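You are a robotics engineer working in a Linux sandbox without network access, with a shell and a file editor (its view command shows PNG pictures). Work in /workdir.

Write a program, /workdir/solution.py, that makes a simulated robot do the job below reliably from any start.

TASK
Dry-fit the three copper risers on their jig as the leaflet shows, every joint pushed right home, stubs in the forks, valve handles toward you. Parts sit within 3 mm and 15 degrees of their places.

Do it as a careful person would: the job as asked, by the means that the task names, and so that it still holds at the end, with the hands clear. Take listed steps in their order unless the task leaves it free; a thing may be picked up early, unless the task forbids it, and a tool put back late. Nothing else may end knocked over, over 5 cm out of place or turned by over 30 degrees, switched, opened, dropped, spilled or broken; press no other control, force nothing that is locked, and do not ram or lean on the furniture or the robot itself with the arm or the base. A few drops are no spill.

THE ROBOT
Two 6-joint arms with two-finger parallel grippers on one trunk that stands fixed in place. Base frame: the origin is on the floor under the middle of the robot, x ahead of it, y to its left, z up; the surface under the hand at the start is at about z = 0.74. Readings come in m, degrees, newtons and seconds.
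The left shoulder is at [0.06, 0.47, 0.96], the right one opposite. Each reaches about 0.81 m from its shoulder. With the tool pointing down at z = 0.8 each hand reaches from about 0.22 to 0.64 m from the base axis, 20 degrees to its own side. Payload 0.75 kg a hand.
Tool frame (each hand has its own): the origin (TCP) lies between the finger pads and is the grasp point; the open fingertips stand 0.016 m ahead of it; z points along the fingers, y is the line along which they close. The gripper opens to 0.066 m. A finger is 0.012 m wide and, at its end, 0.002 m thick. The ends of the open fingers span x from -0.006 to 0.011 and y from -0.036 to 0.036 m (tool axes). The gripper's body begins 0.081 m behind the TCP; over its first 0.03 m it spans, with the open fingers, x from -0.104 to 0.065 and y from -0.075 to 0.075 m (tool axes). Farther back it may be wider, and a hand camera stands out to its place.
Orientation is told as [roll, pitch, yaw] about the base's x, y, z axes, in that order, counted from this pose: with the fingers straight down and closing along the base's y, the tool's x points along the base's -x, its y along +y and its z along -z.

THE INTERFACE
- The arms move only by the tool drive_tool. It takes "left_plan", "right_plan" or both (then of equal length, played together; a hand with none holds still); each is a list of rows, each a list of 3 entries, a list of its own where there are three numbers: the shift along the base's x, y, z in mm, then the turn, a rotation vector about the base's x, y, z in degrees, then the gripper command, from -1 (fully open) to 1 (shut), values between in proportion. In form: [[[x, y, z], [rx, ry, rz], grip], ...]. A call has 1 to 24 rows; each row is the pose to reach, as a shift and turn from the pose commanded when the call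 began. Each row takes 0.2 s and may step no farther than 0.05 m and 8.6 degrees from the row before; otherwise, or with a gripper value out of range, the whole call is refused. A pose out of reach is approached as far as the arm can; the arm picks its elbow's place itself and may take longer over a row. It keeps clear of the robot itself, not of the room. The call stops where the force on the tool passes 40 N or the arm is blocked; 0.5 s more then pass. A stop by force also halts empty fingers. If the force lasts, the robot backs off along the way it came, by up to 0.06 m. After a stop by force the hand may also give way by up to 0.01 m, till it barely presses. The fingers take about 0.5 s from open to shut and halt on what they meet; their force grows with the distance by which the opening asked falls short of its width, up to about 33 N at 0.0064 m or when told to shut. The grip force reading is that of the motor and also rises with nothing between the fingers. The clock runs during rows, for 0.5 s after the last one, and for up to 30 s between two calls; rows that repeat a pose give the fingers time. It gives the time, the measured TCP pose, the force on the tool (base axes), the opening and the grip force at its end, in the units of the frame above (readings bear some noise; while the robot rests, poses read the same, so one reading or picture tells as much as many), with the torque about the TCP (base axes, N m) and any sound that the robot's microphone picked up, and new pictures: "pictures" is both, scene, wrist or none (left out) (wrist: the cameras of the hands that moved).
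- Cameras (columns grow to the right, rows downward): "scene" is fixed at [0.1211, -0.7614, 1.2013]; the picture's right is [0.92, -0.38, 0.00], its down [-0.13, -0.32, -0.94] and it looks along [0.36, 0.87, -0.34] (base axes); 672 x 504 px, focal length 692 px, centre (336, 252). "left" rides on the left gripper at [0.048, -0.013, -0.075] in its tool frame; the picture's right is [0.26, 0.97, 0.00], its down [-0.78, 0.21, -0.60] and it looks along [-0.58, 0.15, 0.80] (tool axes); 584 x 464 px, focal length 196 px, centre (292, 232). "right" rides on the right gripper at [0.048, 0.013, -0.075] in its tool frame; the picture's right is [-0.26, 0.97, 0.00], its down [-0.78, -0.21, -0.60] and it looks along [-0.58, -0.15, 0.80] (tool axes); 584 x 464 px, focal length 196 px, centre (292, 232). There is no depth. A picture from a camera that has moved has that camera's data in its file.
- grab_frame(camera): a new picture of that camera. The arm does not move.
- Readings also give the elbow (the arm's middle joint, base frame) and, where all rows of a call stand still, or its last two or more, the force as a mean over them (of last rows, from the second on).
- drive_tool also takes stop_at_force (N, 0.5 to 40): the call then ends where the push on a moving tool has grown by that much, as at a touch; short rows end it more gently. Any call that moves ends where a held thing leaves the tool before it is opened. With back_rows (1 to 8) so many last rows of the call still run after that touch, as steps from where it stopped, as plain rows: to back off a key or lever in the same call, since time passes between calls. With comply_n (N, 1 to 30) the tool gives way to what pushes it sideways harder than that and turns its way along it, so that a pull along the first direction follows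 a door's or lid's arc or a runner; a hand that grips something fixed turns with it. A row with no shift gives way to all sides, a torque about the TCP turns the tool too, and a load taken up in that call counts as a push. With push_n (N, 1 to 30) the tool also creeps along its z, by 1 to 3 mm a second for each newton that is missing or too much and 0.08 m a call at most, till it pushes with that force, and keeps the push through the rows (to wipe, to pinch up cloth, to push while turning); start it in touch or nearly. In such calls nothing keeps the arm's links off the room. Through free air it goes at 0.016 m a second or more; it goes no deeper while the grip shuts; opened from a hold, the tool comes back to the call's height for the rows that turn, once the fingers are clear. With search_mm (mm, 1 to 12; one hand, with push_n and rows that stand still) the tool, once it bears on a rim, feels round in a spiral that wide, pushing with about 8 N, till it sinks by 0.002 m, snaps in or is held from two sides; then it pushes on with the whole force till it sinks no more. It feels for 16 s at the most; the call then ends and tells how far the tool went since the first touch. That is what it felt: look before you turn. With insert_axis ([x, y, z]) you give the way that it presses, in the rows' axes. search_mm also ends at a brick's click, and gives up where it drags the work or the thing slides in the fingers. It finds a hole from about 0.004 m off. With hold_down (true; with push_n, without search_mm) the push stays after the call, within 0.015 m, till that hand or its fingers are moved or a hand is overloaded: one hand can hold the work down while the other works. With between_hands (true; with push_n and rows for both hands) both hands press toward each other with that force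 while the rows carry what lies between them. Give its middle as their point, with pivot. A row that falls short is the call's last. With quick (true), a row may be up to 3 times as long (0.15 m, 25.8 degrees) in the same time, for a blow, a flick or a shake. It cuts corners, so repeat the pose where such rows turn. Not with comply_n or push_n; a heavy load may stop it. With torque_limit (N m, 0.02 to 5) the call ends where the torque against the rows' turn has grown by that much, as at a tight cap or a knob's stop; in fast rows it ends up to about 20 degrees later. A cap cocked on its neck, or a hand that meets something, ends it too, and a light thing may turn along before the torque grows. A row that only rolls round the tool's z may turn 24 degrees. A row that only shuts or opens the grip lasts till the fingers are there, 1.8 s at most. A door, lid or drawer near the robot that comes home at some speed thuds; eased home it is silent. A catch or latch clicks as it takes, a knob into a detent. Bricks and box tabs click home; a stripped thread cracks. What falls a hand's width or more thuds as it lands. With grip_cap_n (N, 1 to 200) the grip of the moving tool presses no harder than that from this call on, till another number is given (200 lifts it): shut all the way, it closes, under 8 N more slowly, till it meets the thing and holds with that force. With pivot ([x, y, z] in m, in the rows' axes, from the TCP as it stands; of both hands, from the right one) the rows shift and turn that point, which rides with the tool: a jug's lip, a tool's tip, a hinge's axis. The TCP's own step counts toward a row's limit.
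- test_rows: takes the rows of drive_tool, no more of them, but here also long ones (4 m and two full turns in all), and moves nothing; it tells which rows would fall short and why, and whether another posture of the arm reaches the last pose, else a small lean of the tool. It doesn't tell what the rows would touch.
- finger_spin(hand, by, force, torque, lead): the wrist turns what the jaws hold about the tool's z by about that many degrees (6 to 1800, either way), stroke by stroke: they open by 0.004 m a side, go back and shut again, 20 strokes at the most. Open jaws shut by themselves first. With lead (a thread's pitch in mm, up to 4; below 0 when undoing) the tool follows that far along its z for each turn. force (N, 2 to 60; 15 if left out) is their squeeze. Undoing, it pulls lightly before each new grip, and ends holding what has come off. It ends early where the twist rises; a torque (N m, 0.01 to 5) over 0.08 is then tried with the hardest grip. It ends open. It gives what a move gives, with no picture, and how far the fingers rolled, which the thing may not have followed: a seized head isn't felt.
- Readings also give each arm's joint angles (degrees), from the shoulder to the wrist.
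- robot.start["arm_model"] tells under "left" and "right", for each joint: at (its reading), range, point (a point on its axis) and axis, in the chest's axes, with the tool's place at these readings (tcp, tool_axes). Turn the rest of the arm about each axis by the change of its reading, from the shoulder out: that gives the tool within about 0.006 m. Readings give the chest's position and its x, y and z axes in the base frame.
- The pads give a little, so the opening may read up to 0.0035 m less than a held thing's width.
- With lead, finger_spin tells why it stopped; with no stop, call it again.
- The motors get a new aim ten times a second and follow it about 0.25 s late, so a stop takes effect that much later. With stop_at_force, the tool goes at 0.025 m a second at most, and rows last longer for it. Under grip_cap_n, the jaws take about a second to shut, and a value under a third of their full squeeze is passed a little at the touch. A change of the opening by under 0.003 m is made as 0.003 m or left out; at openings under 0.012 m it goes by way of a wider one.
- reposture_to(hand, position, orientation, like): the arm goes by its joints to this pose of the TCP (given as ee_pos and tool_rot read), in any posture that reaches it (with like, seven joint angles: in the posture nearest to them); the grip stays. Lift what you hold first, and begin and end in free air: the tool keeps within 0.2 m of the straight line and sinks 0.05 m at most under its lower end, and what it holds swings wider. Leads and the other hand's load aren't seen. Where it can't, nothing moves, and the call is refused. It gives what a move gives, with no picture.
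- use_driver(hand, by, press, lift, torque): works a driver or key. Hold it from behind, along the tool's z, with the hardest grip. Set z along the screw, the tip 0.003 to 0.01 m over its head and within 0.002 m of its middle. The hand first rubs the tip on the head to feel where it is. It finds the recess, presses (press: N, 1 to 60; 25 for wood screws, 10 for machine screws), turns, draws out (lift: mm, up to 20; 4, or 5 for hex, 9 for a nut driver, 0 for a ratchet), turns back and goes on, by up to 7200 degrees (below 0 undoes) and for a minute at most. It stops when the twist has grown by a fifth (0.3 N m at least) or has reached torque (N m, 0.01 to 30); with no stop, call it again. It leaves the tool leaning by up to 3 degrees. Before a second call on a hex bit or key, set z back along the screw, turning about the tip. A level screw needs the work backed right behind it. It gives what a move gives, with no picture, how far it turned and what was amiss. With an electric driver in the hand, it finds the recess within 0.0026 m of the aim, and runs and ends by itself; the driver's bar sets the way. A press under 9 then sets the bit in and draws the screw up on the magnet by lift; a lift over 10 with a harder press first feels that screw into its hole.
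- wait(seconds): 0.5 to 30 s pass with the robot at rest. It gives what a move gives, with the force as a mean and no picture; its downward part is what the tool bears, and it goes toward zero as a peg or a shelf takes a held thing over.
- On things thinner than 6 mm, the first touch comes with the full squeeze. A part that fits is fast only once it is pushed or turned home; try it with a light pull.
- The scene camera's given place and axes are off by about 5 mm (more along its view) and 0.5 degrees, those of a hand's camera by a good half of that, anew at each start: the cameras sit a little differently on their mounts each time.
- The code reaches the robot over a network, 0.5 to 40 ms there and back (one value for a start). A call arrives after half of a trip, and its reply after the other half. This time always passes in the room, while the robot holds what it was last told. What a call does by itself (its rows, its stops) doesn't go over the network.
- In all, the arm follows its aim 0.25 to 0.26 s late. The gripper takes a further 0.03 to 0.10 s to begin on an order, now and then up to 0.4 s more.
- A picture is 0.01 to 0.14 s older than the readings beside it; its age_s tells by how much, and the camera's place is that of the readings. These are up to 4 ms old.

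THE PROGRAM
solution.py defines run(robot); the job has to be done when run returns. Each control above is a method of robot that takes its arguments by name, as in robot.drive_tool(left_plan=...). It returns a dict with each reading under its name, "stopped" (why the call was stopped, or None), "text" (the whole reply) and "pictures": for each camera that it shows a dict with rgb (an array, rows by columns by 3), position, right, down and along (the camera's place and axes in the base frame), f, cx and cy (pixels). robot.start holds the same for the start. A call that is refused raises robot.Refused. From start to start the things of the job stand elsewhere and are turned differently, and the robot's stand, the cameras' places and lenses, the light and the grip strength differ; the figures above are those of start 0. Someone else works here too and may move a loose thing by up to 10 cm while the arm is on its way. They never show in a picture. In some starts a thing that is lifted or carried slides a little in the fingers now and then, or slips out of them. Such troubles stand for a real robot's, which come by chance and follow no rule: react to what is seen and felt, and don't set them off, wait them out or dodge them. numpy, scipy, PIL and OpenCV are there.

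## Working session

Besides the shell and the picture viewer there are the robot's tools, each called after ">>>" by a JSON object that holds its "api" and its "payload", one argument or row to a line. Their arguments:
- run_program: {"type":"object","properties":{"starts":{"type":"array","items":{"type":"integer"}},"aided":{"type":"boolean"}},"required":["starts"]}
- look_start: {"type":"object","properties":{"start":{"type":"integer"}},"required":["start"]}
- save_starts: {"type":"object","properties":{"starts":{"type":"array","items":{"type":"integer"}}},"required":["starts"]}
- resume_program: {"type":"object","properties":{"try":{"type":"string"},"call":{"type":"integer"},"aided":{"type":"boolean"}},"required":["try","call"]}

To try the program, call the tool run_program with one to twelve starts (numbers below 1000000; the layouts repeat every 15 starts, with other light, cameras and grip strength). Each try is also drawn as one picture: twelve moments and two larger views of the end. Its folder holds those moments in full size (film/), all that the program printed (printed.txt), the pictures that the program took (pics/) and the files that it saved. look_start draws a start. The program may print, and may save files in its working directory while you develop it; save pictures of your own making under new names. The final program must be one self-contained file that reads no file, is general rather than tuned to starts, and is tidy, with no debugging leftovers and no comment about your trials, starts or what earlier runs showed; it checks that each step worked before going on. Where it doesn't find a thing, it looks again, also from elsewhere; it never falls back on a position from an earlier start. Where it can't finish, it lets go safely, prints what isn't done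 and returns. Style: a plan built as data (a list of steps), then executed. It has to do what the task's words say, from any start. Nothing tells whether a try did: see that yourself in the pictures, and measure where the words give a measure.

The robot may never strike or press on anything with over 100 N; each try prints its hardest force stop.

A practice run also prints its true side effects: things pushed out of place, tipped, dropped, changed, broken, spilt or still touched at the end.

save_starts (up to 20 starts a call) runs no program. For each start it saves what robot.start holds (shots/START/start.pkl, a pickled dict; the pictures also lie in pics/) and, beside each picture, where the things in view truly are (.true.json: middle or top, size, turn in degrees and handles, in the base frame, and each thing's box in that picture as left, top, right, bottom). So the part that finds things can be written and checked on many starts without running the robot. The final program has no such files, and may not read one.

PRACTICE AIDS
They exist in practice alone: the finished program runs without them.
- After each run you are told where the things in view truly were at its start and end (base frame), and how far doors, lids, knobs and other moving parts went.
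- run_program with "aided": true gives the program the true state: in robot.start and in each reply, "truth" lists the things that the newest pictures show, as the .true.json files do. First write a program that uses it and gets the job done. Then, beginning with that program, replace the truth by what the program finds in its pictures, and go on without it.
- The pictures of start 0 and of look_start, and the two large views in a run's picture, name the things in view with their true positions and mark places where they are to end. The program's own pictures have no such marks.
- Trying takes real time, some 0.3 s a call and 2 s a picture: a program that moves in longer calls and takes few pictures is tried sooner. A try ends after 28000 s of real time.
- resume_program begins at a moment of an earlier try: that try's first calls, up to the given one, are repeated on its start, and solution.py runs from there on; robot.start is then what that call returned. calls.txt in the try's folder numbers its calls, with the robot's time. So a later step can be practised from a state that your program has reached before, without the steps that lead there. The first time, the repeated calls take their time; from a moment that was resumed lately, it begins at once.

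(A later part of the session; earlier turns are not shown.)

```bash
cd /workdir && ls && wc -l src/*.py && cat src/a_base.py src/b_shapes.py
```

```text
build.py
dev
pics
runs
shots
solution.py
src
start0
tmp
   167 src/a_base.py
   382 src/b_shapes.py
   247 src/c_arms.py
   169 src/d_vision.py
   227 src/e_survey.py
   194 src/f_plan.py
   310 src/g_job.py
   552 src/h_work.py
  2248 total
"""Dry-fits the three copper risers on their jig.

Both hands first photograph the bench. The pictures calibrate the arms and give the places of the jig, the
leaflet and the parts. Then the steps in PLAN are done in turn: one hand brings a part to its joint, the other
hand's camera measures part and joint, and the part is eased in, pushed home and checked in new pictures.

Lengths are in metres and angles in radians, except in the tables of shapes (mm) and where a name says degrees.
"""
import itertools
from collections import Counter, namedtuple
from contextlib import suppress
from functools import cache, cached_property

import cv2
import numpy as np
from scipy.linalg import block_diag
from scipy.ndimage import uniform_filter1d
from scipy.sparse.csgraph import dijkstra
from scipy.spatial import ConvexHull
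from scipy.spatial.transform import Rotation

MM, DEG = 1e-3, np.pi / 180
X, Y, Z = np.eye(3)
RNG = np.random.default_rng(0)


class Trouble(Exception):
    """A step did not work out."""


class Missing(Trouble):
    """The map has no part of a kind that is needed."""


class NoWay(Trouble):
    """An arm finds no clear way to its goal."""


class Unjoined(Trouble):
    """A part has not entered its joint."""


class Lost(Trouble):
    """A part cannot be taken where the map has it."""

    def __init__(self, part, why="is not where it was"):
        super().__init__(f"a {part.name} {why}")
        self.part = part


# ---------------------------------------------------------------- frames

def norm(v):
    return np.linalg.norm(v, axis=-1)


def unit(v):
    return v / np.maximum(norm(v), 1e-12)[..., None]


def turn(axis, angle):
    """Rotation matrices about a coordinate axis (0, 1 or 2)."""
    c, s = np.cos(angle), np.sin(angle)
    i, j = (axis + 1) % 3, (axis + 2) % 3
    R = np.zeros(np.shape(angle) + (3, 3))
    R[..., axis, axis], R[..., i, i], R[..., j, j], R[..., j, i], R[..., i, j] = 1, c, c, s, -s
    return R


def from_rotvec(w):
    return Rotation.from_rotvec(w).as_matrix()


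def to_rotvec(R):
    return Rotation.from_matrix(R).as_rotvec()


def frame(R=np.eye(3), p=(0, 0, 0)):
    T = np.zeros(np.broadcast_shapes(np.shape(R)[:-2], np.shape(p)[:-1]) + (4, 4))
    T[..., :3, :3], T[..., :3, 3], T[..., 3, 3] = R, p, 1
    return T


def shift(p):
    return frame(p=p)


def inv(T):
    R = np.swapaxes(T[..., :3, :3], -1, -2)
    return frame(R, -(R @ T[..., :3, 3:])[..., 0])


def apply(T, points):
    return np.asarray(points) @ T[:3, :3].T + T[:3, 3]


def placed(T, points):
    """Points carried by frames, one frame to each point."""
    return (T[..., :3, :3] @ np.asarray(points)[..., None])[..., 0] + T[..., :3, 3]


def twisted(T, x):
    """T shifted by x[:3] and turned about its own origin by x[3:]."""
    return frame(from_rotvec(x[3:]) @ T[:3, :3], T[:3, 3] + x[:3])


def twist_between(A, B):
    return np.r_[B[:3, 3] - A[:3, 3], to_rotvec(B[:3, :3] @ A[:3, :3].T)]


def angle_between(a, b):
    return np.arccos(np.clip((unit(a) * unit(b)).sum(-1), -1, 1))


def swing(a, b):
    """The least rotation that takes direction a to direction b."""
    return from_rotvec(unit(np.cross(a, b)) * angle_between(a, b)[..., None])


def grid(*axes):
    return [a.ravel() for a in np.meshgrid(*axes, indexing="ij")]


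def leaning(azimuth, tilt, roll):
    """Tool axes that lean from straight down toward an azimuth. Roll 0 has the camera under the fingers."""
    return turn(2, azimuth) @ turn(1, -tilt) @ np.diag([-1.0, 1, -1]) @ turn(2, roll)


# ---------------------------------------------------------------- arm kinematics

UPPER, FORE, HAND, CRANK = np.hypot(0.3, 0.06), 0.3, 0.1997, np.arctan2(0.06, 0.3)
TOOL_AXES = turn(1, np.pi / 2)
LOWEST = np.radians([-120, -80, 20, -171, 12, -171])
HIGHEST = np.radians([120, 69.5, 165, 171, 120, 171])


def chain(shoulder, q):
    """Tool frame, and a point and the direction of each joint's axis."""
    q = np.moveaxis(q, -1, 0)
    waist = turn(2, q[0])
    elbow = shoulder + (waist @ turn(1, q[1] + CRANK))[..., 2] * UPPER
    fore = waist @ turn(1, q[1] + q[2] - np.pi / 2) @ turn(0, q[3])
    wrist = elbow + fore[..., 0] * FORE
    hand = fore @ turn(1, q[4]) @ turn(0, q[5])
    base = shoulder + 0 * elbow
    points = np.stack([base, base, elbow, wrist, wrist, wrist], -2)
    axes = np.stack([waist[..., 2], waist[..., 1], waist[..., 1], fore[..., 0], fore[..., 1], hand[..., 0]], -2)
    return frame(hand @ TOOL_AXES, wrist + hand[..., 0] * HAND), points, axes


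def inverse(shoulder, T):
    """Joint angles for tool frames, with the wrist bent the positive way; NaN out of reach."""
    w = T[..., :3, 3] - T[..., :3, 2] * HAND - shoulder
    cosine = (norm(w) ** 2 - UPPER ** 2 - FORE ** 2) / (2 * UPPER * FORE)
    bend = np.arccos(np.where(np.abs(cosine) < 1, cosine, np.nan))
    waist = np.arctan2(w[..., 1], w[..., 0])
    lift = np.arctan2(norm(w[..., :2]), w[..., 2]) - np.arctan2(FORE * np.sin(bend), UPPER + FORE * cosine)
    M = turn(1, np.pi / 2 - lift - bend) @ turn(2, -waist) @ T[..., :3, :3] @ TOOL_AXES.T
    return np.stack([waist, lift - CRANK, bend + CRANK, np.arctan2(M[..., 1, 0], -M[..., 2, 0]),
                     np.arccos(M[..., 0, 0].clip(-1, 1)), np.arctan2(M[..., 0, 1], M[..., 0, 2])], -1)


def strain(q):
    """How awkward postures are: 0 well inside the joints' ranges, infinite outside."""
    room = np.nan_to_num(np.minimum(q - LOWEST, HIGHEST - q), nan=-1) / DEG
    cost = (np.clip(1 - room / [20, 15, 30, 15, 15, 15], 0, 1) ** 2).sum(-1)
    return np.where(room.min(-1) > 0, cost, np.inf)


# ---------------------------------------------------------------- solids
# A solid tells its distance from points, whether it hides them, its surface, and its outline as seen from an eye.

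GLINT = 0.2 * MM  # polished sides mirror what lies behind them, and so look this much thinner


class Rod:
    """A cylinder from a to b. `lines` names its visible edges: s sides, a and b rims, A and B bores."""

    def __init__(self, a, b, diameter, lines="sab", bore=0):
        self.a, self.b, self.lines = np.array(a) * MM, np.array(b) * MM, lines
        self.radius, self.bore, self.length = diameter * MM / 2, bore * MM / 2, norm(self.b - self.a)
        self.axis = unit(self.b - self.a)
        self.across = np.linalg.svd(self.axis[None])[2][1:]
        self.corners = np.vstack([end + self.radius * self.ring(1, 0.4) for end in (self.a, self.b)])

    def ring(self, radius, step):
        t = np.linspace(0, 2 * np.pi, max(8, int(2 * np.pi * radius / step)), endpoint=False)
        return np.c_[np.cos(t), np.sin(t)] @ self.across

    def surface(self, step):
        ring = self.ring(self.radius, step)
        return np.vstack([c + self.radius * ring for c in np.linspace(self.a, self.b, int(self.length / step) + 2)]
                         + [c + self.radius / 2 * ring[::2] for c in (self.a, self.b)])

    def distance(self, points):
        d = points - self.a
        along = d @ self.axis
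        side = np.sqrt(np.maximum(np.einsum("ij,ij->i", d, d) - along ** 2, 0)) - self.radius
        end = np.abs(along - self.length / 2) - self.length / 2
        return np.minimum(np.maximum(side, end), 0) + np.sqrt(np.maximum(side, 0) ** 2 + np.maximum(end, 0) ** 2)

    def hides(self, points, eye, grow):
        o, d = points - self.a, eye - points
        o_along, d_along = o @ self.axis, d @ self.axis + 1e-12
        o, d = o - o_along[..., None] * self.axis, d - d_along[..., None] * self.axis
        a, b, c = (d * d).sum(-1) + 1e-15, (o * d).sum(-1), (o * o).sum(-1) - (self.radius + grow) ** 2
        root = np.sqrt(np.maximum(b * b - a * c, 0))
        t0, t1 = (-grow - o_along) / d_along, (self.length + grow - o_along) / d_along
        enter = np.maximum((-b - root) / a, np.minimum(t0, t1))
        leave = np.minimum((-b + root) / a, np.maximum(t0, t1))
        return np.maximum(enter, 0) < np.minimum(leave, 1)

    def outline(self, eye, step):
        """Pairs of points on the edges and the edges' directions there."""
        toward = eye - self.a - (eye - self.a) @ self.axis * self.axis
        if "s" in self.lines and norm(toward) > 1.2 * self.radius:
            c, toward = self.radius / norm(toward), unit(toward)
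            n = max(2, int(self.length / step))
            spine = self.a + np.outer((np.arange(n) + 0.5) / n, self.b - self.a)
            for sign in (1, -1):
                out = c * toward + sign * np.sqrt(1 - c * c) * np.cross(self.axis, toward)
                yield spine + (self.radius - GLINT) * out, np.tile(self.axis, (n, 1))
        for key in self.lines.replace("s", ""):
            radius = self.radius if key.islower() else self.bore
            ring = self.ring(radius, step)
            yield (self.a if key in "aA" else self.b) + radius * ring, np.cross(self.axis, ring)


class Hull:
    """The convex hull of some corners. It shows its sharp edges and its silhouette."""

    def __init__(self, corners, lines=True, sharp=40 * DEG):
        self.corners, self.lines = np.array(corners, float) * MM, lines
        hull = ConvexHull(self.corners)
        self.planes, self.faces = np.unique(hull.equations.round(7), axis=0), self.corners[hull.simplices]
        folds = [(np.delete(hull.simplices[i], k), (i, j)) for i, others in enumerate(hull.neighbors)
                 for k, j in enumerate(others) if i < j and hull.equations[i, :3] @ hull.equations[j, :3] < 0.999]
        ends, sides = np.moveaxis(folds, 1, 0)
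        self.edges, self.sides = self.corners[ends], hull.equations[sides]
        self.sharp = angle_between(self.sides[:, 0, :3], self.sides[:, 1, :3]) > sharp

    def surface(self, step):
        u, v = grid(*[np.linspace(0, 1, int(2 * np.ptp(self.corners, axis=0).max() / step) + 2)] * 2)
        points = np.vstack([self.corners] + [np.linspace(a, b, 60) for a, b in self.edges]
                           + [np.c_[u, v, 1 - u - v][u + v <= 1] @ face for face in self.faces])
        return points[np.unique((points / step).round(), axis=0, return_index=True)[1]]

    def distance(self, points):
        return (self.planes[:, :3] @ points.T + self.planes[:, 3:]).max(0)

    def hides(self, points, eye, grow):
        height = points @ self.planes[:, :3].T + self.planes[:, 3] - grow
        slope = (eye - points) @ self.planes[:, :3].T + 1e-12
        t = -height / slope
        return np.where(slope < 0, t, 0).max(-1).clip(0) < np.where(slope > 0, t, 1).min(-1).clip(max=1)

    def outline(self, eye, step):
        for a, b in self.edges[self.sharp | ((self.sides @ np.r_[eye, 1]).prod(1) < 0)] if self.lines else ():
            n = round(norm(b - a) / step)
            if n:
                yield a + np.outer((np.arange(n) + 0.5) / n, b - a), np.tile(unit(b - a), (n, 1))


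def box(xs, ys, zs, lines=True):
    return Hull(list(itertools.product(xs, ys, zs)), lines)


def cushion(xs, ys, zs, radius):
    """A box with rounded edges."""
    inner = np.array(list(itertools.product(*[(low + radius, high - radius) for low, high in (xs, ys, zs)])))
    ball = unit(np.array([d for d in itertools.product((-1.0, 0, 1), repeat=3) if 0 < np.count_nonzero(d) < 3]))
    return Hull((inner[:, None] + radius * ball).reshape(-1, 3), sharp=np.pi)


def upright(z0, z1, diameter, lines="sab", bore=0):
    return Rod((0, 0, z0), (0, 0, z1), diameter, lines, bore)


def lathe(profile, sides=16):
    """A smooth solid through rings given as (height, diameter)."""
    return Hull([turn(2, 2 * np.pi * i / sides) @ (0, d / 2, z) for z, d in profile for i in range(sides)], sharp=55 * DEG)


class Shape:
    """A union of solids. When it moves, points `step` mm apart stand for it and keep `pad` mm of extra room."""

    def __init__(self, *solids, step=4, pad=0):
        self.solids, self.step, self.pad = solids, step * MM, pad * MM
        corners = np.vstack([s.corners for s in solids])
        self.middle, self.half = (corners.min(0) + corners.max(0)) / 2, np.ptp(corners, axis=0) / 2

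    @cached_property
    def skin(self):
        points = np.vstack([s.surface(self.step) for s in self.solids])
        return points[self.distance(points) > -0.5 * MM]

    @cached_property
    def bunches(self):
        bunches = [self.skin]
        while len(bunches[0]) > 20:
            bunches = [half for b in bunches for half in np.array_split(b[b[:, np.ptp(b, axis=0).argmax()].argsort()], 2)]
        return np.array([np.resize(b, (20, 3)) for b in bunches])

    def distance(self, points):
        return np.min([s.distance(points) for s in self.solids], axis=0)

    def hides(self, T, points, eye, grow):
        back = inv(T)
        points, eye = apply(back, points), apply(back, eye)
        near = norm(np.cross(self.middle - eye, unit(points - eye))) < norm(self.half) + 3 * MM
        if near.any():
            eye = np.broadcast_to(eye, points.shape)[near]
            near[near] = np.any([s.hides(points[near], eye, grow) for s in self.solids], axis=0)
        return near

    def outline(self, T, eye, step):
        eye = apply(inv(T), eye)
        points, directions = zip(*[line for s in self.solids for line in s.outline(eye, step)])
        return apply(T, np.vstack(points)), np.vstack(directions) @ T[:3, :3].T


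class Thing:
    """A shape at a place."""

    def __init__(self, name, shape, T):
        self.name, self.shape, self.T = name, shape, T

    @property
    def middle(self):
        return apply(self.T, self.shape.middle)


def clearance(movers, things, enough):
    """How far, up to `enough`, shapes stay from the things. `movers` pairs each shape with its frames."""
    frames = np.stack([T for _, T in movers], 1)
    if len(frames) > 300:
        return np.concatenate([clearance([(shape, T[batch]) for shape, T in movers], things, enough)
                               for batch in np.array_split(np.arange(len(frames)), len(frames) // 150)])
    owner = np.repeat(np.arange(len(movers)), [len(shape.bunches) for shape, _ in movers])
    bunches, pads = np.vstack([shape.bunches for shape, _ in movers]), np.array([s.pad for s, _ in movers])[owner]
    radii = norm(bunches - bunches.mean(1, keepdims=True)).max(1) + pads
    centres = np.hstack([shape.bunches.mean(1) @ np.swapaxes(T[:, :3, :3], 1, 2) + T[:, None, :3, 3] for shape, T in movers])
    room = np.full(len(frames), enough)
    for thing in things if len(frames) else ():
        back, shape = inv(thing.T), thing.shape
        local = apply(back, centres.reshape(-1, 3)).reshape(centres.shape)
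        x, y, z = np.moveaxis(np.abs(local - shape.middle) - shape.half, -1, 0)
        i, k = np.nonzero((np.maximum(np.maximum(x, y), z) - radii < room[:, None]) & (room[:, None] > -5 * MM))
        if len(i):
            close = shape.distance(local[i, k]) - radii[k] < room[i]
            i, k = i[close], k[close]
            T = back @ frames[i, owner[k]]
            points = bunches[k] @ np.swapaxes(T[:, :3, :3], 1, 2) + T[:, None, :3, 3]
            np.minimum.at(room, i, shape.distance(points.reshape(-1, 3)).reshape(-1, 20).min(1) - pads[k])
    return room


def overlap(part, things, by):
    points = apply(part.T, np.vstack([part.shape.skin] + [solid.corners.mean(0) for solid in part.shape.solids]))
    return any(thing.shape.distance(apply(inv(thing.T), points)).min() < -by for thing in things
               if norm(thing.middle - part.middle) < norm(thing.shape.half) + norm(part.shape.half))


def hidden(points, eye, things, grow=0):
    return np.any([t.shape.hides(t.T, points, eye, grow) for t in things] + [np.zeros(points.shape[:-1], bool)], axis=0)


# ---------------------------------------------------------------- the gripper (tool frame, mm)

FINGERS = [Shape(Hull([(x * k, sign * y, z) for k in (1, -1) for x, ys, z in (
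    (5.3, (0.8, 3), 16), (28, (6.6, 27), -50), (20, (8, 27), -76)) for y in ys])) for sign in (1, -1)]
PALM = Shape(box((-25, 25), (-75, 75), (-100, -76)), box((25, 65), (-28, 28), (-105, -68)),
             box((-110, -25), (-22, 22), (-140, -85)), box((-35, 35), (-40, 40), (-235, -100)), step=11, pad=4)
FOREARM = Shape(Rod((0, 0, 0), (-300, 0, 0), 70), step=22, pad=10)
OPEN, FINGERTIP = 0.066, 16 * MM * Z
EYE, GAZE = np.array([48, 0, -75]) * MM, np.array([-0.59, 0, 0.81])


def hand(T, opening):
    """The gripper's shapes with their frames."""
    return [(PALM, T)] + [(finger, T @ shift(np.multiply.outer(opening, side * Y / 2)))
                          for finger, side in zip(FINGERS, (1, -1))]


def fingers(opening):
    return [Thing("finger", shape, T) for shape, T in hand(np.eye(4), opening)[1:]]


def lowest(T, opening):
    """The height of the gripper's lowest corner."""
    palm, finger = np.vstack([s.corners for s in PALM.solids]), np.vstack([f.solids[0].corners for f in FINGERS])
    return T[:, 2, 3] + np.minimum((palm @ T[:, 2, :3].T).min(0) - 2 * PALM.pad,
                                   (finger @ T[:, 2, :3].T).min(0) - np.abs(T[:, 2, 1]) * opening / 2)


# ---------------------------------------------------------------- the kit (mm)

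SOCKET, PIPE, BORE, SLEEVE = 12.7, 15.9, 14.0, 17.3
RISERS = {"hot": 80, "cold": 0, "return": -80}
COLLAR, BOARD, LEG = 22, 18, 28.5


class Kind(Shape):
    """A kind of part. Its origin is the middle of the end that goes on first, and it goes on along its -z.

    `holds` are the places to take it by (middle, axis, width, degrees between grasps round the axis, cost),
    `flip` turns it into its own likeness, and `rests` are the ways it stands or lies on the bench.
    """

    def __init__(self, solids, holds, rests, flip=None, round=True):
        super().__init__(*solids)
        self.holds, self.round = holds, round
        self.likenesses = np.array([np.eye(4)] + ([] if flip is None else [flip]))
        self.rests = [frame(R, -(R @ self.middle) * (1, 1, 0) - Z * (self.skin @ R[2]).min()) for R in rests]

    def spins_freely(self, T):
        """Whether turning the part about the vertical changes nothing."""
        return self.round and abs(T[2, 2]) > 0.9

    @cached_property
    def grasps(self):
        """The ways to hold the part with no other touch: tool frame, width held, and the middle of the hold."""
        rows = []
        for middle, axis, diameter, step, cost in self.holds:
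            spin, lean, past = grid(np.arange(0, 360, 360 if self.round else step), np.arange(-170, 181, 10), (2, 8, 12))
            R = swing(Z, axis) @ turn(2, spin * DEG) @ leaning(0, lean * DEG, 0)
            rows += [(T, diameter * MM, middle * MM, cost) for T in frame(R, (middle - R[:, :, 2] * past[:, None]) * MM)]
        grasps = np.rec.array(rows, dtype=[("tool", float, (4, 4)), ("width", float),
                                           ("middle", float, 3), ("cost", float)])
        for back, wider, need in ((0, 0, -0.3), (0, 10, 2), (15, 10, 2), (30, 10, 2)):
            movers = hand(grasps.tool @ shift(-back * MM * Z), grasps.width + wider * MM)
            grasps = grasps[clearance(movers, [Thing("", self, np.eye(4))], 3 * MM) > need * MM]
        return grasps

    @cached_property
    def carrying(self):
        """What each grasp costs for carrying: a shallow hold, a hold far from the middle."""
        grasps = self.grasps
        shallow = norm(grasps.middle - grasps.tool[:, :3, 3]) / (14 * MM)
        return grasps.cost + shallow ** 2 + norm(grasps.middle - self.middle) / (60 * MM)

    @cached_property
    def joining(self):
        """What each grasp costs at a joint: also a long lever, and a poor view of the joint from the hand's camera."""
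        grasps = self.grasps
        eyes = placed(grasps.tool, EYE)
        toward = unit(eyes * (1, 1, 0) + 1e-6)
        probes = np.stack([(10 * np.cos(a) * toward + 10 * np.sin(a) * np.cross(Z, toward) + z * Z) * MM
                           for a in (-1.3, 0, 1.3) for z in (3, -5)], 1)
        local = placed(inv(grasps.tool)[:, None], probes)
        unseen = (hidden(local, EYE, fingers(np.median(grasps.width)), 2 * MM)
                  | (angle_between(local - EYE, GAZE) > 47 * DEG)
                  | self.hides(np.eye(4), probes, eyes[:, None], -1.5 * MM))
        return (self.carrying + norm(grasps.middle) / (18 * MM) + 4 * grasps.tool[:, 2, 1] ** 2
                + 4 * unseen.mean(1) + 3 * unit(eyes)[:, 2] ** 4)


STANDING, LYING, FLAT = np.eye(3), turn(1, np.pi / 2), turn(0, np.pi / 2)


def on_axis(heights, diameter, cost=0):
    return [(z * Z, Z, diameter, 15, cost) for z in heights]


def end_for_end(length):
    return frame(turn(0, np.pi), length * MM * Z)


def tube(length, rests):
    holds = on_axis(np.arange(length - 6, 10, -7), PIPE) + on_axis([length - 2.5], PIPE, 4)
    return Kind([upright(0, length, PIPE, "sabAB", BORE)], holds, rests, end_for_end(length))


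def tee():
    return Kind([upright(0, SOCKET, SLEEVE, "saA", 16), upright(SOCKET, 50 - SOCKET, 16.2, "s"),
                 upright(50 - SOCKET, 50, SLEEVE, "sbB", 16), Rod((0, 0, 25), (SOCKET - 25, 0, 25), 16.2, "s"),
                 Rod((SOCKET - 25, 0, 25), (-25, 0, 25), SLEEVE, "sbB", 16)],
                on_axis((6, 44), SLEEVE) + [(np.array([-19, 0, 25]), X, SLEEVE, 15, 0)],
                [FLAT, STANDING], end_for_end(50), False)


def elbow():
    t, r = np.linspace(0, np.pi / 2, 5), LEG - SOCKET
    bend = np.c_[r * np.cos(t) - r, 0 * t, SOCKET + r * np.sin(t)]
    return Kind([upright(0, SOCKET, SLEEVE, "saA", 16), Rod((-r, 0, LEG), (-LEG, 0, LEG), SLEEVE, "sbB", 16)]
                + [Rod(a, b, 16.2, "s") for a, b in zip(bend, bend[1:])],
                on_axis([7], SLEEVE) + [(np.array([7 - LEG, 0, LEG]), X, SLEEVE, 15, 0)], [FLAT, turn(1, 129 * DEG)],
                frame(np.array([Z, -Y, X]), LEG * MM * (Z - X)), False)


def valve():
    wing = [(x, y * side, 24.5 + z * end) for side in (-1, 1) for end in (-1, 1) for x, y, z in (
        (-18, 2.8, 0), (-21.8, 2.6, 19.4), (-23.6, 2.2, 21), (-32, 2.2, 21), (-34.4, 2.2, 19.8), (-35.3, 2.2, 17),
        (-33.6, 2.9, 17))]
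    return Kind([upright(0, 14, 21.8, "sa"), upright(14, 27.8, 26, "sa"), lathe([(27.8, 29), (36.2, 29)], 6),
                 upright(36.2, 49, 21.8, "sbB", 19.3), cushion((-34, -15.5), (-7, 7), (17.5, 31.5), 1.5),
                 Hull(wing, sharp=np.pi)],
                on_axis((7, 43), 21.8) + on_axis([20], 25.5) + [(np.array([-29, 0, 38]), Z, 5.8, 180, 0)],
                [STANDING, FLAT, FLAT.T], None, False)


def arrester():
    return Kind([upright(0, 23, 15.7, "sa"),
                 lathe([(22, 15), (26, 26.2), (71.2, 26.2), (76, 22.4), (78.5, 12.2), (79.3, 5)], 20)],
                on_axis((33, 42, 51, 60, 66), 26), [STANDING, LYING])


JIG = Shape(box((-80, 35), (-120, 120), (-BOARD, 0)), *[Rod((0, y, 0), (0, y, 4), 48, "b") for y in RISERS.values()],
            *[box((-50, -46), y + np.array(ys), zs) for y in RISERS.values()
              for ys, zs in (((-14, 14), (0, 79)), ((-14, -9), (79, 93)), ((9, 14), (79, 93)))])
LABELS = Shape(*[box((-76, -60), (y - 27, y + 27), (-1, 0)) for y in RISERS.values()])
FLANGE = Shape(upright(4, COLLAR, 22.3, "sbB", 16))
FLANGES = {riser: shift(np.array([0, y, 25 - LEG if riser == "return" else 0]) * MM) for riser, y in RISERS.items()}
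DEPTHS = {"medium tube": 11.7, "cap": 13.7}
TOPS = {"flange": COLLAR, "medium tube": 65, "long tube": 95, "short tube": 45, "tee": 50, "cap": 14.5,
        "red valve": 49, "blue valve": 49}
BRANCHES = {"tee": 25, "elbow": LEG}
KINDS = {
    "medium tube": tube(65, [STANDING, LYING]), "long tube": tube(95, [LYING]),
    "short tube": tube(45, [STANDING, LYING]), "tee": tee(), "elbow": elbow(),
    "cap": Kind([upright(0, 12.9, SLEEVE), upright(12.9, 14.5, 14.6, "b")], on_axis((8, 11), SLEEVE), [STANDING, LYING]),
    "red valve": valve(), "blue valve": valve(), "arrester": arrester(),
}


def depth(part):
    """How deep a part goes into its joint, by its name."""
    return DEPTHS.get(part, SOCKET) * MM


def outlet(base, part):
    """Where a part sits when it is home, in the frame of the one that takes it (both by name)."""
    if part == "long tube":
        return frame(turn(1, -np.pi / 2), np.array([SOCKET - BRANCHES[base], 0, BRANCHES[base]]) * MM)
    return shift((TOPS[base] * MM - depth(part)) * Z)


# What stands fixed round the jig, in the jig's frame: the bench, the tube rack and cradle, and the next stations.
BENCH_HEIGHT = 0.74
BENCH = Shape(box((-312, 500), (-900, 900), (-60, -BOARD), False))
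RACK = Shape(box((-155, 25), (152, 238), (-BOARD, 2)))
RACK_HOLES = shift(np.array([(x, y, -12.5) for x in (-137, -89, -41, 7) for y in (172, 218)]) * MM)
CRADLE = Shape(box((-125, 15), (-220, -160), (-20, -12)))
NEIGHBOURS = [Shape(box(xs, ys, (-BOARD, top), False)) for xs, ys, top in (
    ((-136, -10), (304, 357), 78), ((-10, 50), (304, 357), 28), ((-58, 58), (400, 700), 150), ((-180, -128), (380, 700), 60),
    ((-258, -222), (332, 700), 10), ((-270, -148), (-362, -260), 14), ((-200, 60), (-700, -380), 110))]
NEIGHBOURS += [Shape(Rod((x, -323, -BOARD), (x, -323, top), diameter, "")) for x, top, diameter in (
    (-81, 26, 44), (-1, 24, 46), (-1, 34, 34), (-1, 48, 20))]
PLINTH = Shape(box((-300, 205), (-700, 700), (0, 840), False))
```

```bash
cd /workdir && cat src/c_arms.py src/d_vision.py
```

```text
# ---------------------------------------------------------------- driving soft joints

STIFFNESS = np.array([95.0, 265, 300, 67, 120, 30])
FRICTION = np.radians([0.26, 0.09, 0.36, 0.08, 0.06, 0.27])
GEAR_LOSS = np.array([0, 0.53, 0, 0, 0, 0])
MOMENTS = (4.8, 2.7, 0.57)
NUDGE = np.radians([0, 0, 0, 0, 0, 2.0])
PARK = np.radians([0, -20, 100, 0, 80, 0])


class Arm:
    """One arm. `q` is where its joints truly stand, `aim` what the robot has been told, as it counts them."""

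    def __init__(self, name, reading):
        self.name, self.sign = name, 1 if name == "right" else -1
        self.shoulder = np.array([0.06, -0.47 * self.sign, 0.96])
        self.offset, self.mount, self.excess = np.zeros((3, 6))
        self.opening, self.gauge, self.held, self.grip, self.grasp, self.bias = OPEN, OPEN, None, None, None, np.eye(4)
        self.read(reading)
        self.guess_aim()
        picture = reading["pictures"][name]
        axes = Rotation.from_matrix(np.array([picture[key] for key in ("right", "down", "along")]).T).as_matrix()
        self.lens = inv(self.read_pose) @ frame(axes, picture["position"])

    def read(self, reading):
        def get(key):
            return np.array(reading[f"{self.name}_{key}"], float)

        coarse = np.radians(get("joint angles"))[[0, 1, 3, 4, 5, 6]] * [self.sign, 1, 1, self.sign, 1, self.sign]
        R = Rotation.from_euler("xyz", get("tool_rot"), degrees=True).as_matrix() @ leaning(0, 0, 0)
        self.read_pose = frame(R, get("ee_pos"))
        self.counted = coarse
        J = self.jacobian(coarse) / np.array([0.1 * MM] * 3 + [0.04 * DEG] * 3)[:, None]
        miss = twist_between(self.pose(coarse), self.read_pose) / np.array([0.1 * MM] * 3 + [0.04 * DEG] * 3)
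        self.counted = coarse + np.linalg.solve(J.T @ J + np.eye(6) / (0.04 * DEG) ** 2, J.T @ miss)
        self.width = float(get("width"))
        if self.held:
            self.held.T = self.pose() @ self.grip

    def guess_aim(self):
        """Reckon from the readings what the robot aims at: at the start, and after it has stopped a call."""
        self.aim, self.journeys = self.counted - 0.8 * self.sag(self.counted), 0

    def learn(self, overshoot, far):
        """A move through free air has overshot its goal. The mean over long moves tells how far off the aim was guessed."""
        self.journeys += far
        drift = far * overshoot / (self.journeys + 1)
        self.aim = self.aim + drift
        self.excess = np.clip(self.excess + 0.35 * np.clip(overshoot - drift, -0.6 * DEG, 0.6 * DEG), -DEG, DEG)

    @property
    def q(self):
        return self.counted + self.offset

    def holds(self):
        """Whether the jaws are still kept apart by the part they took."""
        return bool(self.held) and self.width > 0.5 * self.gauge

    def pose(self, q=None):
        return chain(self.shoulder, self.q if q is None else q)[0]

    def camera(self, q=None):
        return self.pose(q) @ twisted(self.lens, self.mount)

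    def movers(self, q, opening, load=True):
        """The shapes of forearm, gripper and load, with their frames in the postures q."""
        T, points, axes = chain(self.shoulder, q)
        along, across = axes[..., 3, :], axes[..., 4, :]
        forearm = frame(np.stack([along, across, np.cross(along, across)], -1), points[..., 3, :])
        return hand(T, opening) + [(FOREARM, forearm)] + ([(self.held.shape, T @ self.grip)] if load and self.held else [])

    def things(self, q=None):
        return [Thing(self.name, shape, T) for shape, T in self.movers(self.q if q is None else q, self.width, False)]

    def solve(self, T):
        return inverse(self.shoulder, T)

    def jacobian(self, q, point=(0, 0, 0)):
        T, points, axes = chain(self.shoulder, q)
        return np.vstack([np.cross(axes, apply(T, point) - points).T, axes.T])

    def sag(self, q):
        """How far the arm's weight bends each joint."""
        T, points, axes = chain(self.shoulder, q)
        links = (points[..., 2, :] - points[..., 1, :], points[..., 3, :] - points[..., 2, :], T[..., :3, 2])
        return sum(moment * (axes * np.cross(unit(link), -Z)[..., None, :]).sum(-1) * (np.arange(6) < joints)
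                   for link, moment, joints in zip(links, MOMENTS, (2, 3, 6))) / STIFFNESS

    def friction(self, q):
        """How far each joint's aim has to lead it before it moves."""
        return FRICTION + GEAR_LOSS * np.abs(self.sag(q))

    def line(self, T):
        """Postures along the straight line to the tool frame T."""
        A = self.pose()
        x = twist_between(A, T)
        n = int(max(norm(x[:3]) / (8 * MM), norm(x[3:]) / (4 * DEG))) + 1
        path = self.solve(np.array([twisted(A, x * (i + 1) / n) for i in range(n)]))
        if not np.abs(np.diff(np.vstack([self.q, path]), axis=0)).max() < 45 * DEG:
            raise Trouble(f"the {self.name} arm cannot follow a straight line there")
        return path

    def trim(self, start, T, point, axis, slack):
        """A posture close by that puts a point of the tool as T does. Stiff joints stay put where they can."""
        across = np.eye(3) - np.outer(axis, axis)
        W = block_diag(across / (0.25 * MM) + np.outer(axis, axis) / slack, (across + 0.25 * np.outer(axis, axis)) / DEG)
        options = []
        for moving in itertools.product((False, True), repeat=3):
            q, use = start.copy(), np.array(moving + (True,) * 3)
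            for _ in range(3):
                A = self.pose(q)
                miss = W @ np.r_[apply(T, point) - apply(A, point), twist_between(A, T)[3:]]
                J = (W @ self.jacobian(q, point))[:, use]
                damping = 1 / (8 * DEG) ** 2
                step = np.linalg.solve(J.T @ J + damping * np.eye(use.sum()), J.T @ miss + damping * (start - q)[use])
                q[use] += step
            options.append((((miss - J @ step) ** 2).sum() + np.dot(moving, (1, 1, 2.5)), q))
        return min(options, key=lambda option: option[0])[1]

    def paced(self, path, pace):
        """Postures along a path, one for each row, that ease in and out."""
        knots = np.vstack([self.q, path])
        count = (np.abs(np.diff(knots, axis=0)).max(1) / (2 * DEG)).astype(int) + 1
        fine = np.vstack([knots[:1]] + [np.linspace(a, b, n + 1)[1:] for a, b, n in zip(knots, knots[1:], count)])
        T = self.pose(fine)
        steps = np.max([norm(np.diff(T[:, :3, 3], axis=0)) / pace,
                        norm(to_rotvec(T[1:, :3, :3] @ np.swapaxes(T[:-1, :3, :3], 1, 2))) / min(7 * DEG, pace / 0.15),
                        np.abs(np.diff(fine, axis=0)).max(1) / (10 * DEG)], axis=0)
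        s = np.r_[0, np.cumsum(steps + 1e-9)]
        n = int(s[-1] + min(s[-1], 1)) + 1
        speed = np.minimum(np.minimum(np.arange(1, n + 1) / 1.5, np.arange(n, 0, -1) / 2.5), 1)
        at = np.cumsum(speed) / speed.sum() * s[-1]
        return np.stack([np.interp(at, s, column) for column in fine.T], 1)

    def schedule(self, path, pace, push=None):
        """Aims that make the joints follow a path against their friction, and then exert a push or come to ease."""
        rows, slow = self.paced(path, pace), pace < 20 * MM
        driven = np.abs(rows - self.q).max(0) > 0.02 * DEG
        self.excess *= np.exp(-np.abs(rows - self.q).max() / (30 * DEG))
        lead = self.aim + self.sag(self.counted) - self.counted
        friction, aims = self.friction(rows[-1]), []
        ease = ~driven * np.clip(lead + self.excess, -friction - 0.1 * DEG, friction + 0.1 * DEG) - self.excess
        if push is not None:
            ease = ease + self.jacobian(rows[-1], push[1])[:3].T @ push[0] / STIFFNESS

        def add(q, way, rate, until=np.inf):
            nonlocal lead
            while True:
                gap = ease + friction * way * driven - lead
                lead = lead + gap / max(1, np.abs(gap).max() / rate)
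                aims.append(q - self.offset - self.sag(q - self.offset) + lead)
                if np.abs(gap).max() - rate <= until:
                    return

        way = np.sign(rows[0] - self.q)
        if slow and driven[1:3].any():
            add(self.q, way, 0.5 * DEG, 0.2 * DEG)
        for before, q in zip([self.q, *rows], rows):
            way = np.where(np.abs(q - before) > 1e-5, np.sign(q - before), way)
            add(q, way, 0.8 * DEG)
        if driven[:3].any():
            add(rows[-1], way, 0.5 * DEG, 0)
        if push is None:
            for nudge in (1, -1, 0):
                add(rows[-1], 0, 0.35 * DEG)
                aims[-1] += slow * nudge * NUDGE
        return np.array(aims), driven

    def stir(self, q, point, axis, radii):
        """Changes of aim that circle a point of the tool round an axis, by the joints that move easily."""
        J, ease = self.jacobian(q, point), np.array([0.25, 0, 0, 1, 1, 1])
        A = np.vstack([np.linalg.svd(axis[None])[2][1:] @ J[:3], 0.3 * axis @ J[:3], 0.02 * J[3:]]) * ease
        phase = np.arange(len(radii)) + RNG.uniform(0, 2 * np.pi)
        circle = np.c_[np.cos(phase), np.sin(phase)] * np.array(radii)[:, None] * MM
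        changes = ease * (np.linalg.solve(A.T @ A + 0.015 ** 2 * np.eye(6), A.T)[:, :2] @ circle.T).T
        return changes + (ease > 0) * np.clip(3 * np.diff(changes, axis=0, prepend=0), -FRICTION, FRICTION)


class Body:
    """Both arms, and the calls that move them."""

    def __init__(self, robot):
        self.robot = robot
        self.left, self.right = self.arms = [Arm(name, robot.start) for name in ("left", "right")]

    def other(self, arm):
        return self.left if arm is self.right else self.right

    def play(self, aims):
        """Send rows of aims to the robot."""
        count = max(map(len, aims.values()))
        for first in range(0, count, 24):
            plans, ends = {}, {}
            for arm, rows in aims.items():
                rows = rows[np.minimum(np.arange(first, min(first + 24, count)), len(rows) - 1)]
                ends[arm], twists = rows[-1].copy(), [twist_between(arm.pose(arm.aim), T) for T in arm.pose(rows)]
                plans[arm.name + "_plan"] = [[(x[:3] / MM).tolist(), (x[3:] / DEG).tolist(), 1 - 2 * arm.opening / OPEN]
                                             for x in twists]
            try:
                reply = self.robot.drive_tool(**plans)
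            except self.robot.Refused as refusal:
                raise Trouble(f"the robot refuses a move ({refusal})") from None
            for arm in self.arms:
                arm.aim = ends.get(arm, arm.aim)
                arm.read(reply)
            stop = reply["stopped"] or next((key for key in reply if "out of reach" in key), None)
            if stop:
                for arm in aims:
                    arm.guess_aim()
                raise Trouble(stop)
            if any(arm.held and not arm.holds() for arm in aims):
                raise Trouble("a part has slipped from the fingers")

    def move(self, paths, pace=30 * MM, free=True):
        """Follow joint paths at `pace` per row."""
        plans, starts = {arm: arm.schedule(path, pace) for arm, path in paths.items()}, {arm: arm.q for arm in paths}
        self.play({arm: aims for arm, (aims, _) in plans.items()})
        for arm, path in paths.items() if free else ():
            arm.learn(plans[arm][1] * (arm.q - np.atleast_2d(path)[-1]), np.abs(arm.q - starts[arm]).max() > 30 * DEG)

    def slide(self, arm, T, pace=12 * MM, free=True):
        self.move({arm: arm.line(T)}, pace, free)

    def settle(self, arm, T, point, axis, within, slack):
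        """Trim the arm till a point of the tool is where T puts it, `within` across an axis and `slack` along it."""
        for _ in range(4):
            miss, askew = apply(T, point) - apply(arm.pose(), point), norm(twist_between(arm.pose(), T)[3:])
            if norm(np.cross(miss, axis)) < within and abs(miss @ axis) < slack and askew < 3 * DEG:
                return
            self.move({arm: arm.trim(arm.q, T, point, axis, slack)}, 4 * MM)

    def push(self, arm, T, axis, force, radii=()):
        """Move the held part or the fingertips against an axis to where the tool frame T puts it, add a force, then stir."""
        tip = arm.grip[:3, 3] if arm.held else FINGERTIP
        end = arm.trim(arm.q, T, tip, axis, 0.5 * MM)
        aims = arm.schedule([end], 2.5 * MM, (-force * axis, tip))[0]
        self.play({arm: np.vstack([aims, aims[-1] + arm.stir(end, tip, axis, (*radii, 0))])})

    def ease(self, arm):
        """Take the load off the joints where they stand."""
        self.play({arm: np.linspace(arm.aim, arm.counted - arm.sag(arm.counted), 4)[1:]})

    def set_jaws(self, arm, opening):
        arm.opening = opening
        self.play({arm: np.tile(arm.aim, (2, 1))})


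# ---------------------------------------------------------------- pictures

CELL, GRAIN = 2.5 * MM, 0.45 * MM
TONES = np.float32([[0.2, 1.6, 0.5], [0.2, -1.6, 0.5], [0.2, 0, -1]])


def project(T, focus, points):
    """Where a camera at T sees points, in pixels from the picture's centre."""
    local = placed(inv(T), points)
    return focus * local[..., :2] / np.maximum(local[..., 2:], 1e-4)


def sample(image, pixels):
    flat = pixels.reshape(-1, 2).astype(np.float32)
    padded = np.pad(flat, ((0, -len(flat) % 1024), (0, 0))).reshape(-1, 1024, 2)
    values = cv2.remap(image, padded, None, cv2.INTER_LINEAR, borderMode=cv2.BORDER_REPLICATE)
    return values.reshape(-1, *image.shape[2:])[:len(flat)].reshape(pixels.shape[:-1] + image.shape[2:])


class View:
    """A hand camera's picture, where it was taken from, and the parts of the robot that stood in it."""

    def __init__(self, picture, arm, other):
        self.rgb, self.focus, self.centre = picture["rgb"], picture["f"], np.array([picture["cx"], picture["cy"]]) - 0.5
        self.arm, self.counted, self.T = arm, arm.counted, arm.camera()
        self.screens = arm.things()[1:3] + other.things()

    @cached_property
    def colours(self):
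        return cv2.GaussianBlur(self.rgb.astype(np.float32), (0, 0), 0.6) + 20

    @property
    def tones(self):
        return np.log(self.colours) @ TONES

    @property
    def eye(self):
        return self.T[:3, 3]

    def pixels(self, points):
        return project(self.T, self.focus, points) + self.centre

    def frames(self, points):
        return (np.abs(project(self.T, self.focus, points)) < self.centre - 4).all(-1)

    def covered(self, things):
        """The pixels that show these things."""
        mask = np.zeros(self.rgb.shape[:2], np.uint8)
        for thing in things:
            for solid in thing.shape.solids:
                corners = apply(thing.T, solid.corners)
                if (apply(inv(self.T), corners)[:, 2] > 5 * MM).all():
                    cv2.fillConvexPoly(mask, cv2.convexHull(self.pixels(corners).clip(-3e4, 3e4).astype(np.int32)), 1)
        return mask

    @cached_property
    def unscreened(self):
        return 1 - cv2.dilate(self.covered(self.screens), np.ones((7, 7)))

    def mat_share(self, part):
        """How much of a part's place in the picture has the green of the bare mat."""
        _, redness, warmth = (np.log(self.colours[self.covered([part]) * self.unscreened > 0]) @ TONES).T
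        return ((redness < -0.15) & (warmth > -0.25)).sum() / (len(redness) + 20)

    def like_most(self, mask, near, far):
        """How much each pixel is like the usual colour within a mask."""
        if mask.sum() < 200:
            return np.zeros(mask.shape, np.float32)
        tones = self.tones
        apart = norm((tones - np.median(tones[mask][::7], axis=0)) * np.float32([0.2, 1, 1]))
        return np.clip((far - apart) / (far - near), 0, 1) * self.unscreened

    def from_above(self, image, T, size):
        """An image of this view, thrown on a chart of `size` cells in the xy plane of T."""
        K = np.array([[self.focus, 0, self.centre[0]], [0, self.focus, self.centre[1]], [0, 0, 1]])
        H = K @ (inv(self.T) @ T)[:3, [1, 0, 3]] * (CELL, CELL, 1)
        ahead = H[2, 0] * np.arange(size[1]) + H[2, 1] * np.arange(size[0])[:, None] + H[2, 2] > 0.02
        return ahead * cv2.warpPerspective(np.float32(image), H, size[::-1], flags=cv2.INTER_LINEAR | cv2.WARP_INVERSE_MAP)

    def edges(self, thing, things, reach, step):
        """Search across a thing's visible outline, in steps of a pixel or, close up, of GRAIN.

        Gives the outline's points, their steps per metre, and the offsets and strengths of the edges near them.
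        """
        points, directions = thing.shape.outline(thing.T, self.eye, step)
        seen = self.frames(points)
        for screens, grow in (([thing], -0.25 * MM), (self.screens, 1.5 * MM), ([t for t in things if t is not thing], 0)):
            if seen.any():
                seen[seen] = ~hidden(points[seen], self.eye, screens, grow)
        if seen.sum() < 3:
            return None
        points, at = points[seen], self.pixels(points[seen])
        along = unit(self.pixels(points + 1e-4 * directions[seen]) - at)
        across = along[:, ::-1] * (1, -1)
        gain = np.stack([((self.pixels(points + 1e-4 * e) - at) * across).sum(1) / 1e-4 for e in np.eye(3)], 1)
        coarse = np.maximum(norm(gain) * GRAIN, 1)[:, None]
        steps, across, gain = np.arange(-reach - 1, reach + 1.25, 0.5), across * coarse, gain / coarse
        line = at[:, None] + steps[:, None] * across[:, None]
        colours = sum(sample(self.colours, line + k * along[:, None]) for k in (-1, 0, 1)) / 3
        slope = norm((colours[:, 2:] - colours[:, :-2]) / uniform_filter1d(colours, 17, 1, mode="nearest")[:, 1:-1] @ TONES)
        before, here, after = slope[:, :-2], slope[:, 1:-1], slope[:, 2:]
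        peak = (here >= before) & (here > after)
        offsets = steps[2:-2] + peak * 0.25 * (before - after) / np.minimum(before - 2 * here + after, -1e-6)
        return points, gain, offsets, peak * here ** 2 / (here ** 2 + 0.06 ** 2)


def spread(axes, mm, degrees, lever=(0, 0, 0)):
    """Root of a frame's covariance: shifts along and turns about the axes, through a point at `lever` from it."""
    root = block_diag(axes * np.multiply(mm, MM), axes * np.multiply(degrees, DEG))
    root[:3, 3:] = np.cross(lever, root[3:, 3:].T).T
    return root


def fit(views, things, loose, landmarks=(), shaky=(1, 0.25), reach=15):
    """Move the loose things (each with its spread), and the views a little, till outlines lie on edges.

    Tells for each loose thing the share of its outline that was found.
    """
    movers = list(loose) + views
    roots = list(loose.values()) + [spread(np.eye(3), *shaky)] * len(views)
    starts, state = [m.T for m in movers], np.zeros(6 * len(movers))
    slots = {m: slice(6 * i, 6 * i + 6) for i, m in enumerate(movers)}
    for span in (reach, 4):
        rows = []
        for view, thing in itertools.product(views, [*loose, *landmarks]):
            found = view.edges(thing, things, span, (1.5 if thing in loose else 4) * MM)
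            if found:
                points, gain, offsets, weights = found
                J = np.zeros((len(points), len(state)))
                for m, sign in ((view, -1), (thing, 1)):
                    if m in slots:
                        J[:, slots[m]] = sign * np.c_[gain, np.cross(points - m.T[:3, 3], gain)] @ roots[movers.index(m)]
                number = movers.index(thing) if thing in loose else -1
                rows.append((J, offsets, weights, np.full(len(J), number), [view] * len(J)))
        if not rows:
            return dict.fromkeys(loose, 0)
        J, offsets, weights, owner, seer = map(np.concatenate, zip(*rows))

        def relax(step, use, part, blurs):
            j, o, w, step = J[use], offsets[use], weights[use], step.copy()
            for blur in blurs:
                misses = o - (j @ step)[:, None]
                pull = w * np.exp(-0.5 * (misses / blur) ** 2)
                total = pull.sum(1)
                scaled = j[:, part].T * (0.5 / (total + 0.2))
                H = (scaled * total) @ j[:, part] + np.eye(len(scaled))
                step[part] += np.linalg.solve(H, scaled @ (pull * misses).sum(1) - (state + step)[part])
            return np.log1p(5 * total.clip(max=1)).sum() - ((state + step)[part] ** 2).sum(), step, total

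        step = relax(0 * state, owner < 0, slice(6 * len(loose), None), (2, 2, 1.5, 1.5, 1, 1) if span == reach else (1,))[1]
        for i, thing in enumerate(loose if span == reach else ()):
            use, shifts = owner == i, np.arange(-span, span + 0.1, 0.25)
            use &= use.cumsum() % (use.sum() // 1000 + 1) == 0
            merit = np.log1p(5 * (weights[use, :, None] * np.exp(-0.3 * (offsets[use, :, None] - shifts) ** 2)).max(1))
            for trusted in (None, *views) if len(views) == 2 else (None,):
                j = J[use & (seer == trusted)][:, slots[thing]]
                guesses, scatter = np.tile(step, (1200, 1)), np.linalg.cholesky(np.linalg.inv(np.eye(6) + 0.1 * j.T @ j))
                guesses[1:, slots[thing]] += 1.4 * RNG.normal(size=(1199, 6)) @ scatter.T
                at = np.clip(np.rint((guesses @ J[use].T + span) * 4), 0, len(shifts) - 1).astype(int)
                score = merit[np.arange(use.sum()), at].sum(1) - (guesses ** 2).sum(1)
                step = max((relax(guess, use, slots[thing], (1.5, 1.5, 1, 1, 0.8, 0.8, 0.8))
                            for guess in [step, *guesses[np.argsort(-score)[:8]]]), key=lambda result: result[0])[1]
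        _, step, total = relax(step, owner > -2, slice(None), (1, 1, 0.8, 0.8, 0.7, 0.7))
        state = state + step
        for m, start, root in zip(movers, starts, roots):
            m.T = twisted(start, root @ state[slots[m]])
    return {thing: total[owner == i].clip(max=1).sum() / ((owner == i).sum() + 5) for i, thing in enumerate(loose)}
```

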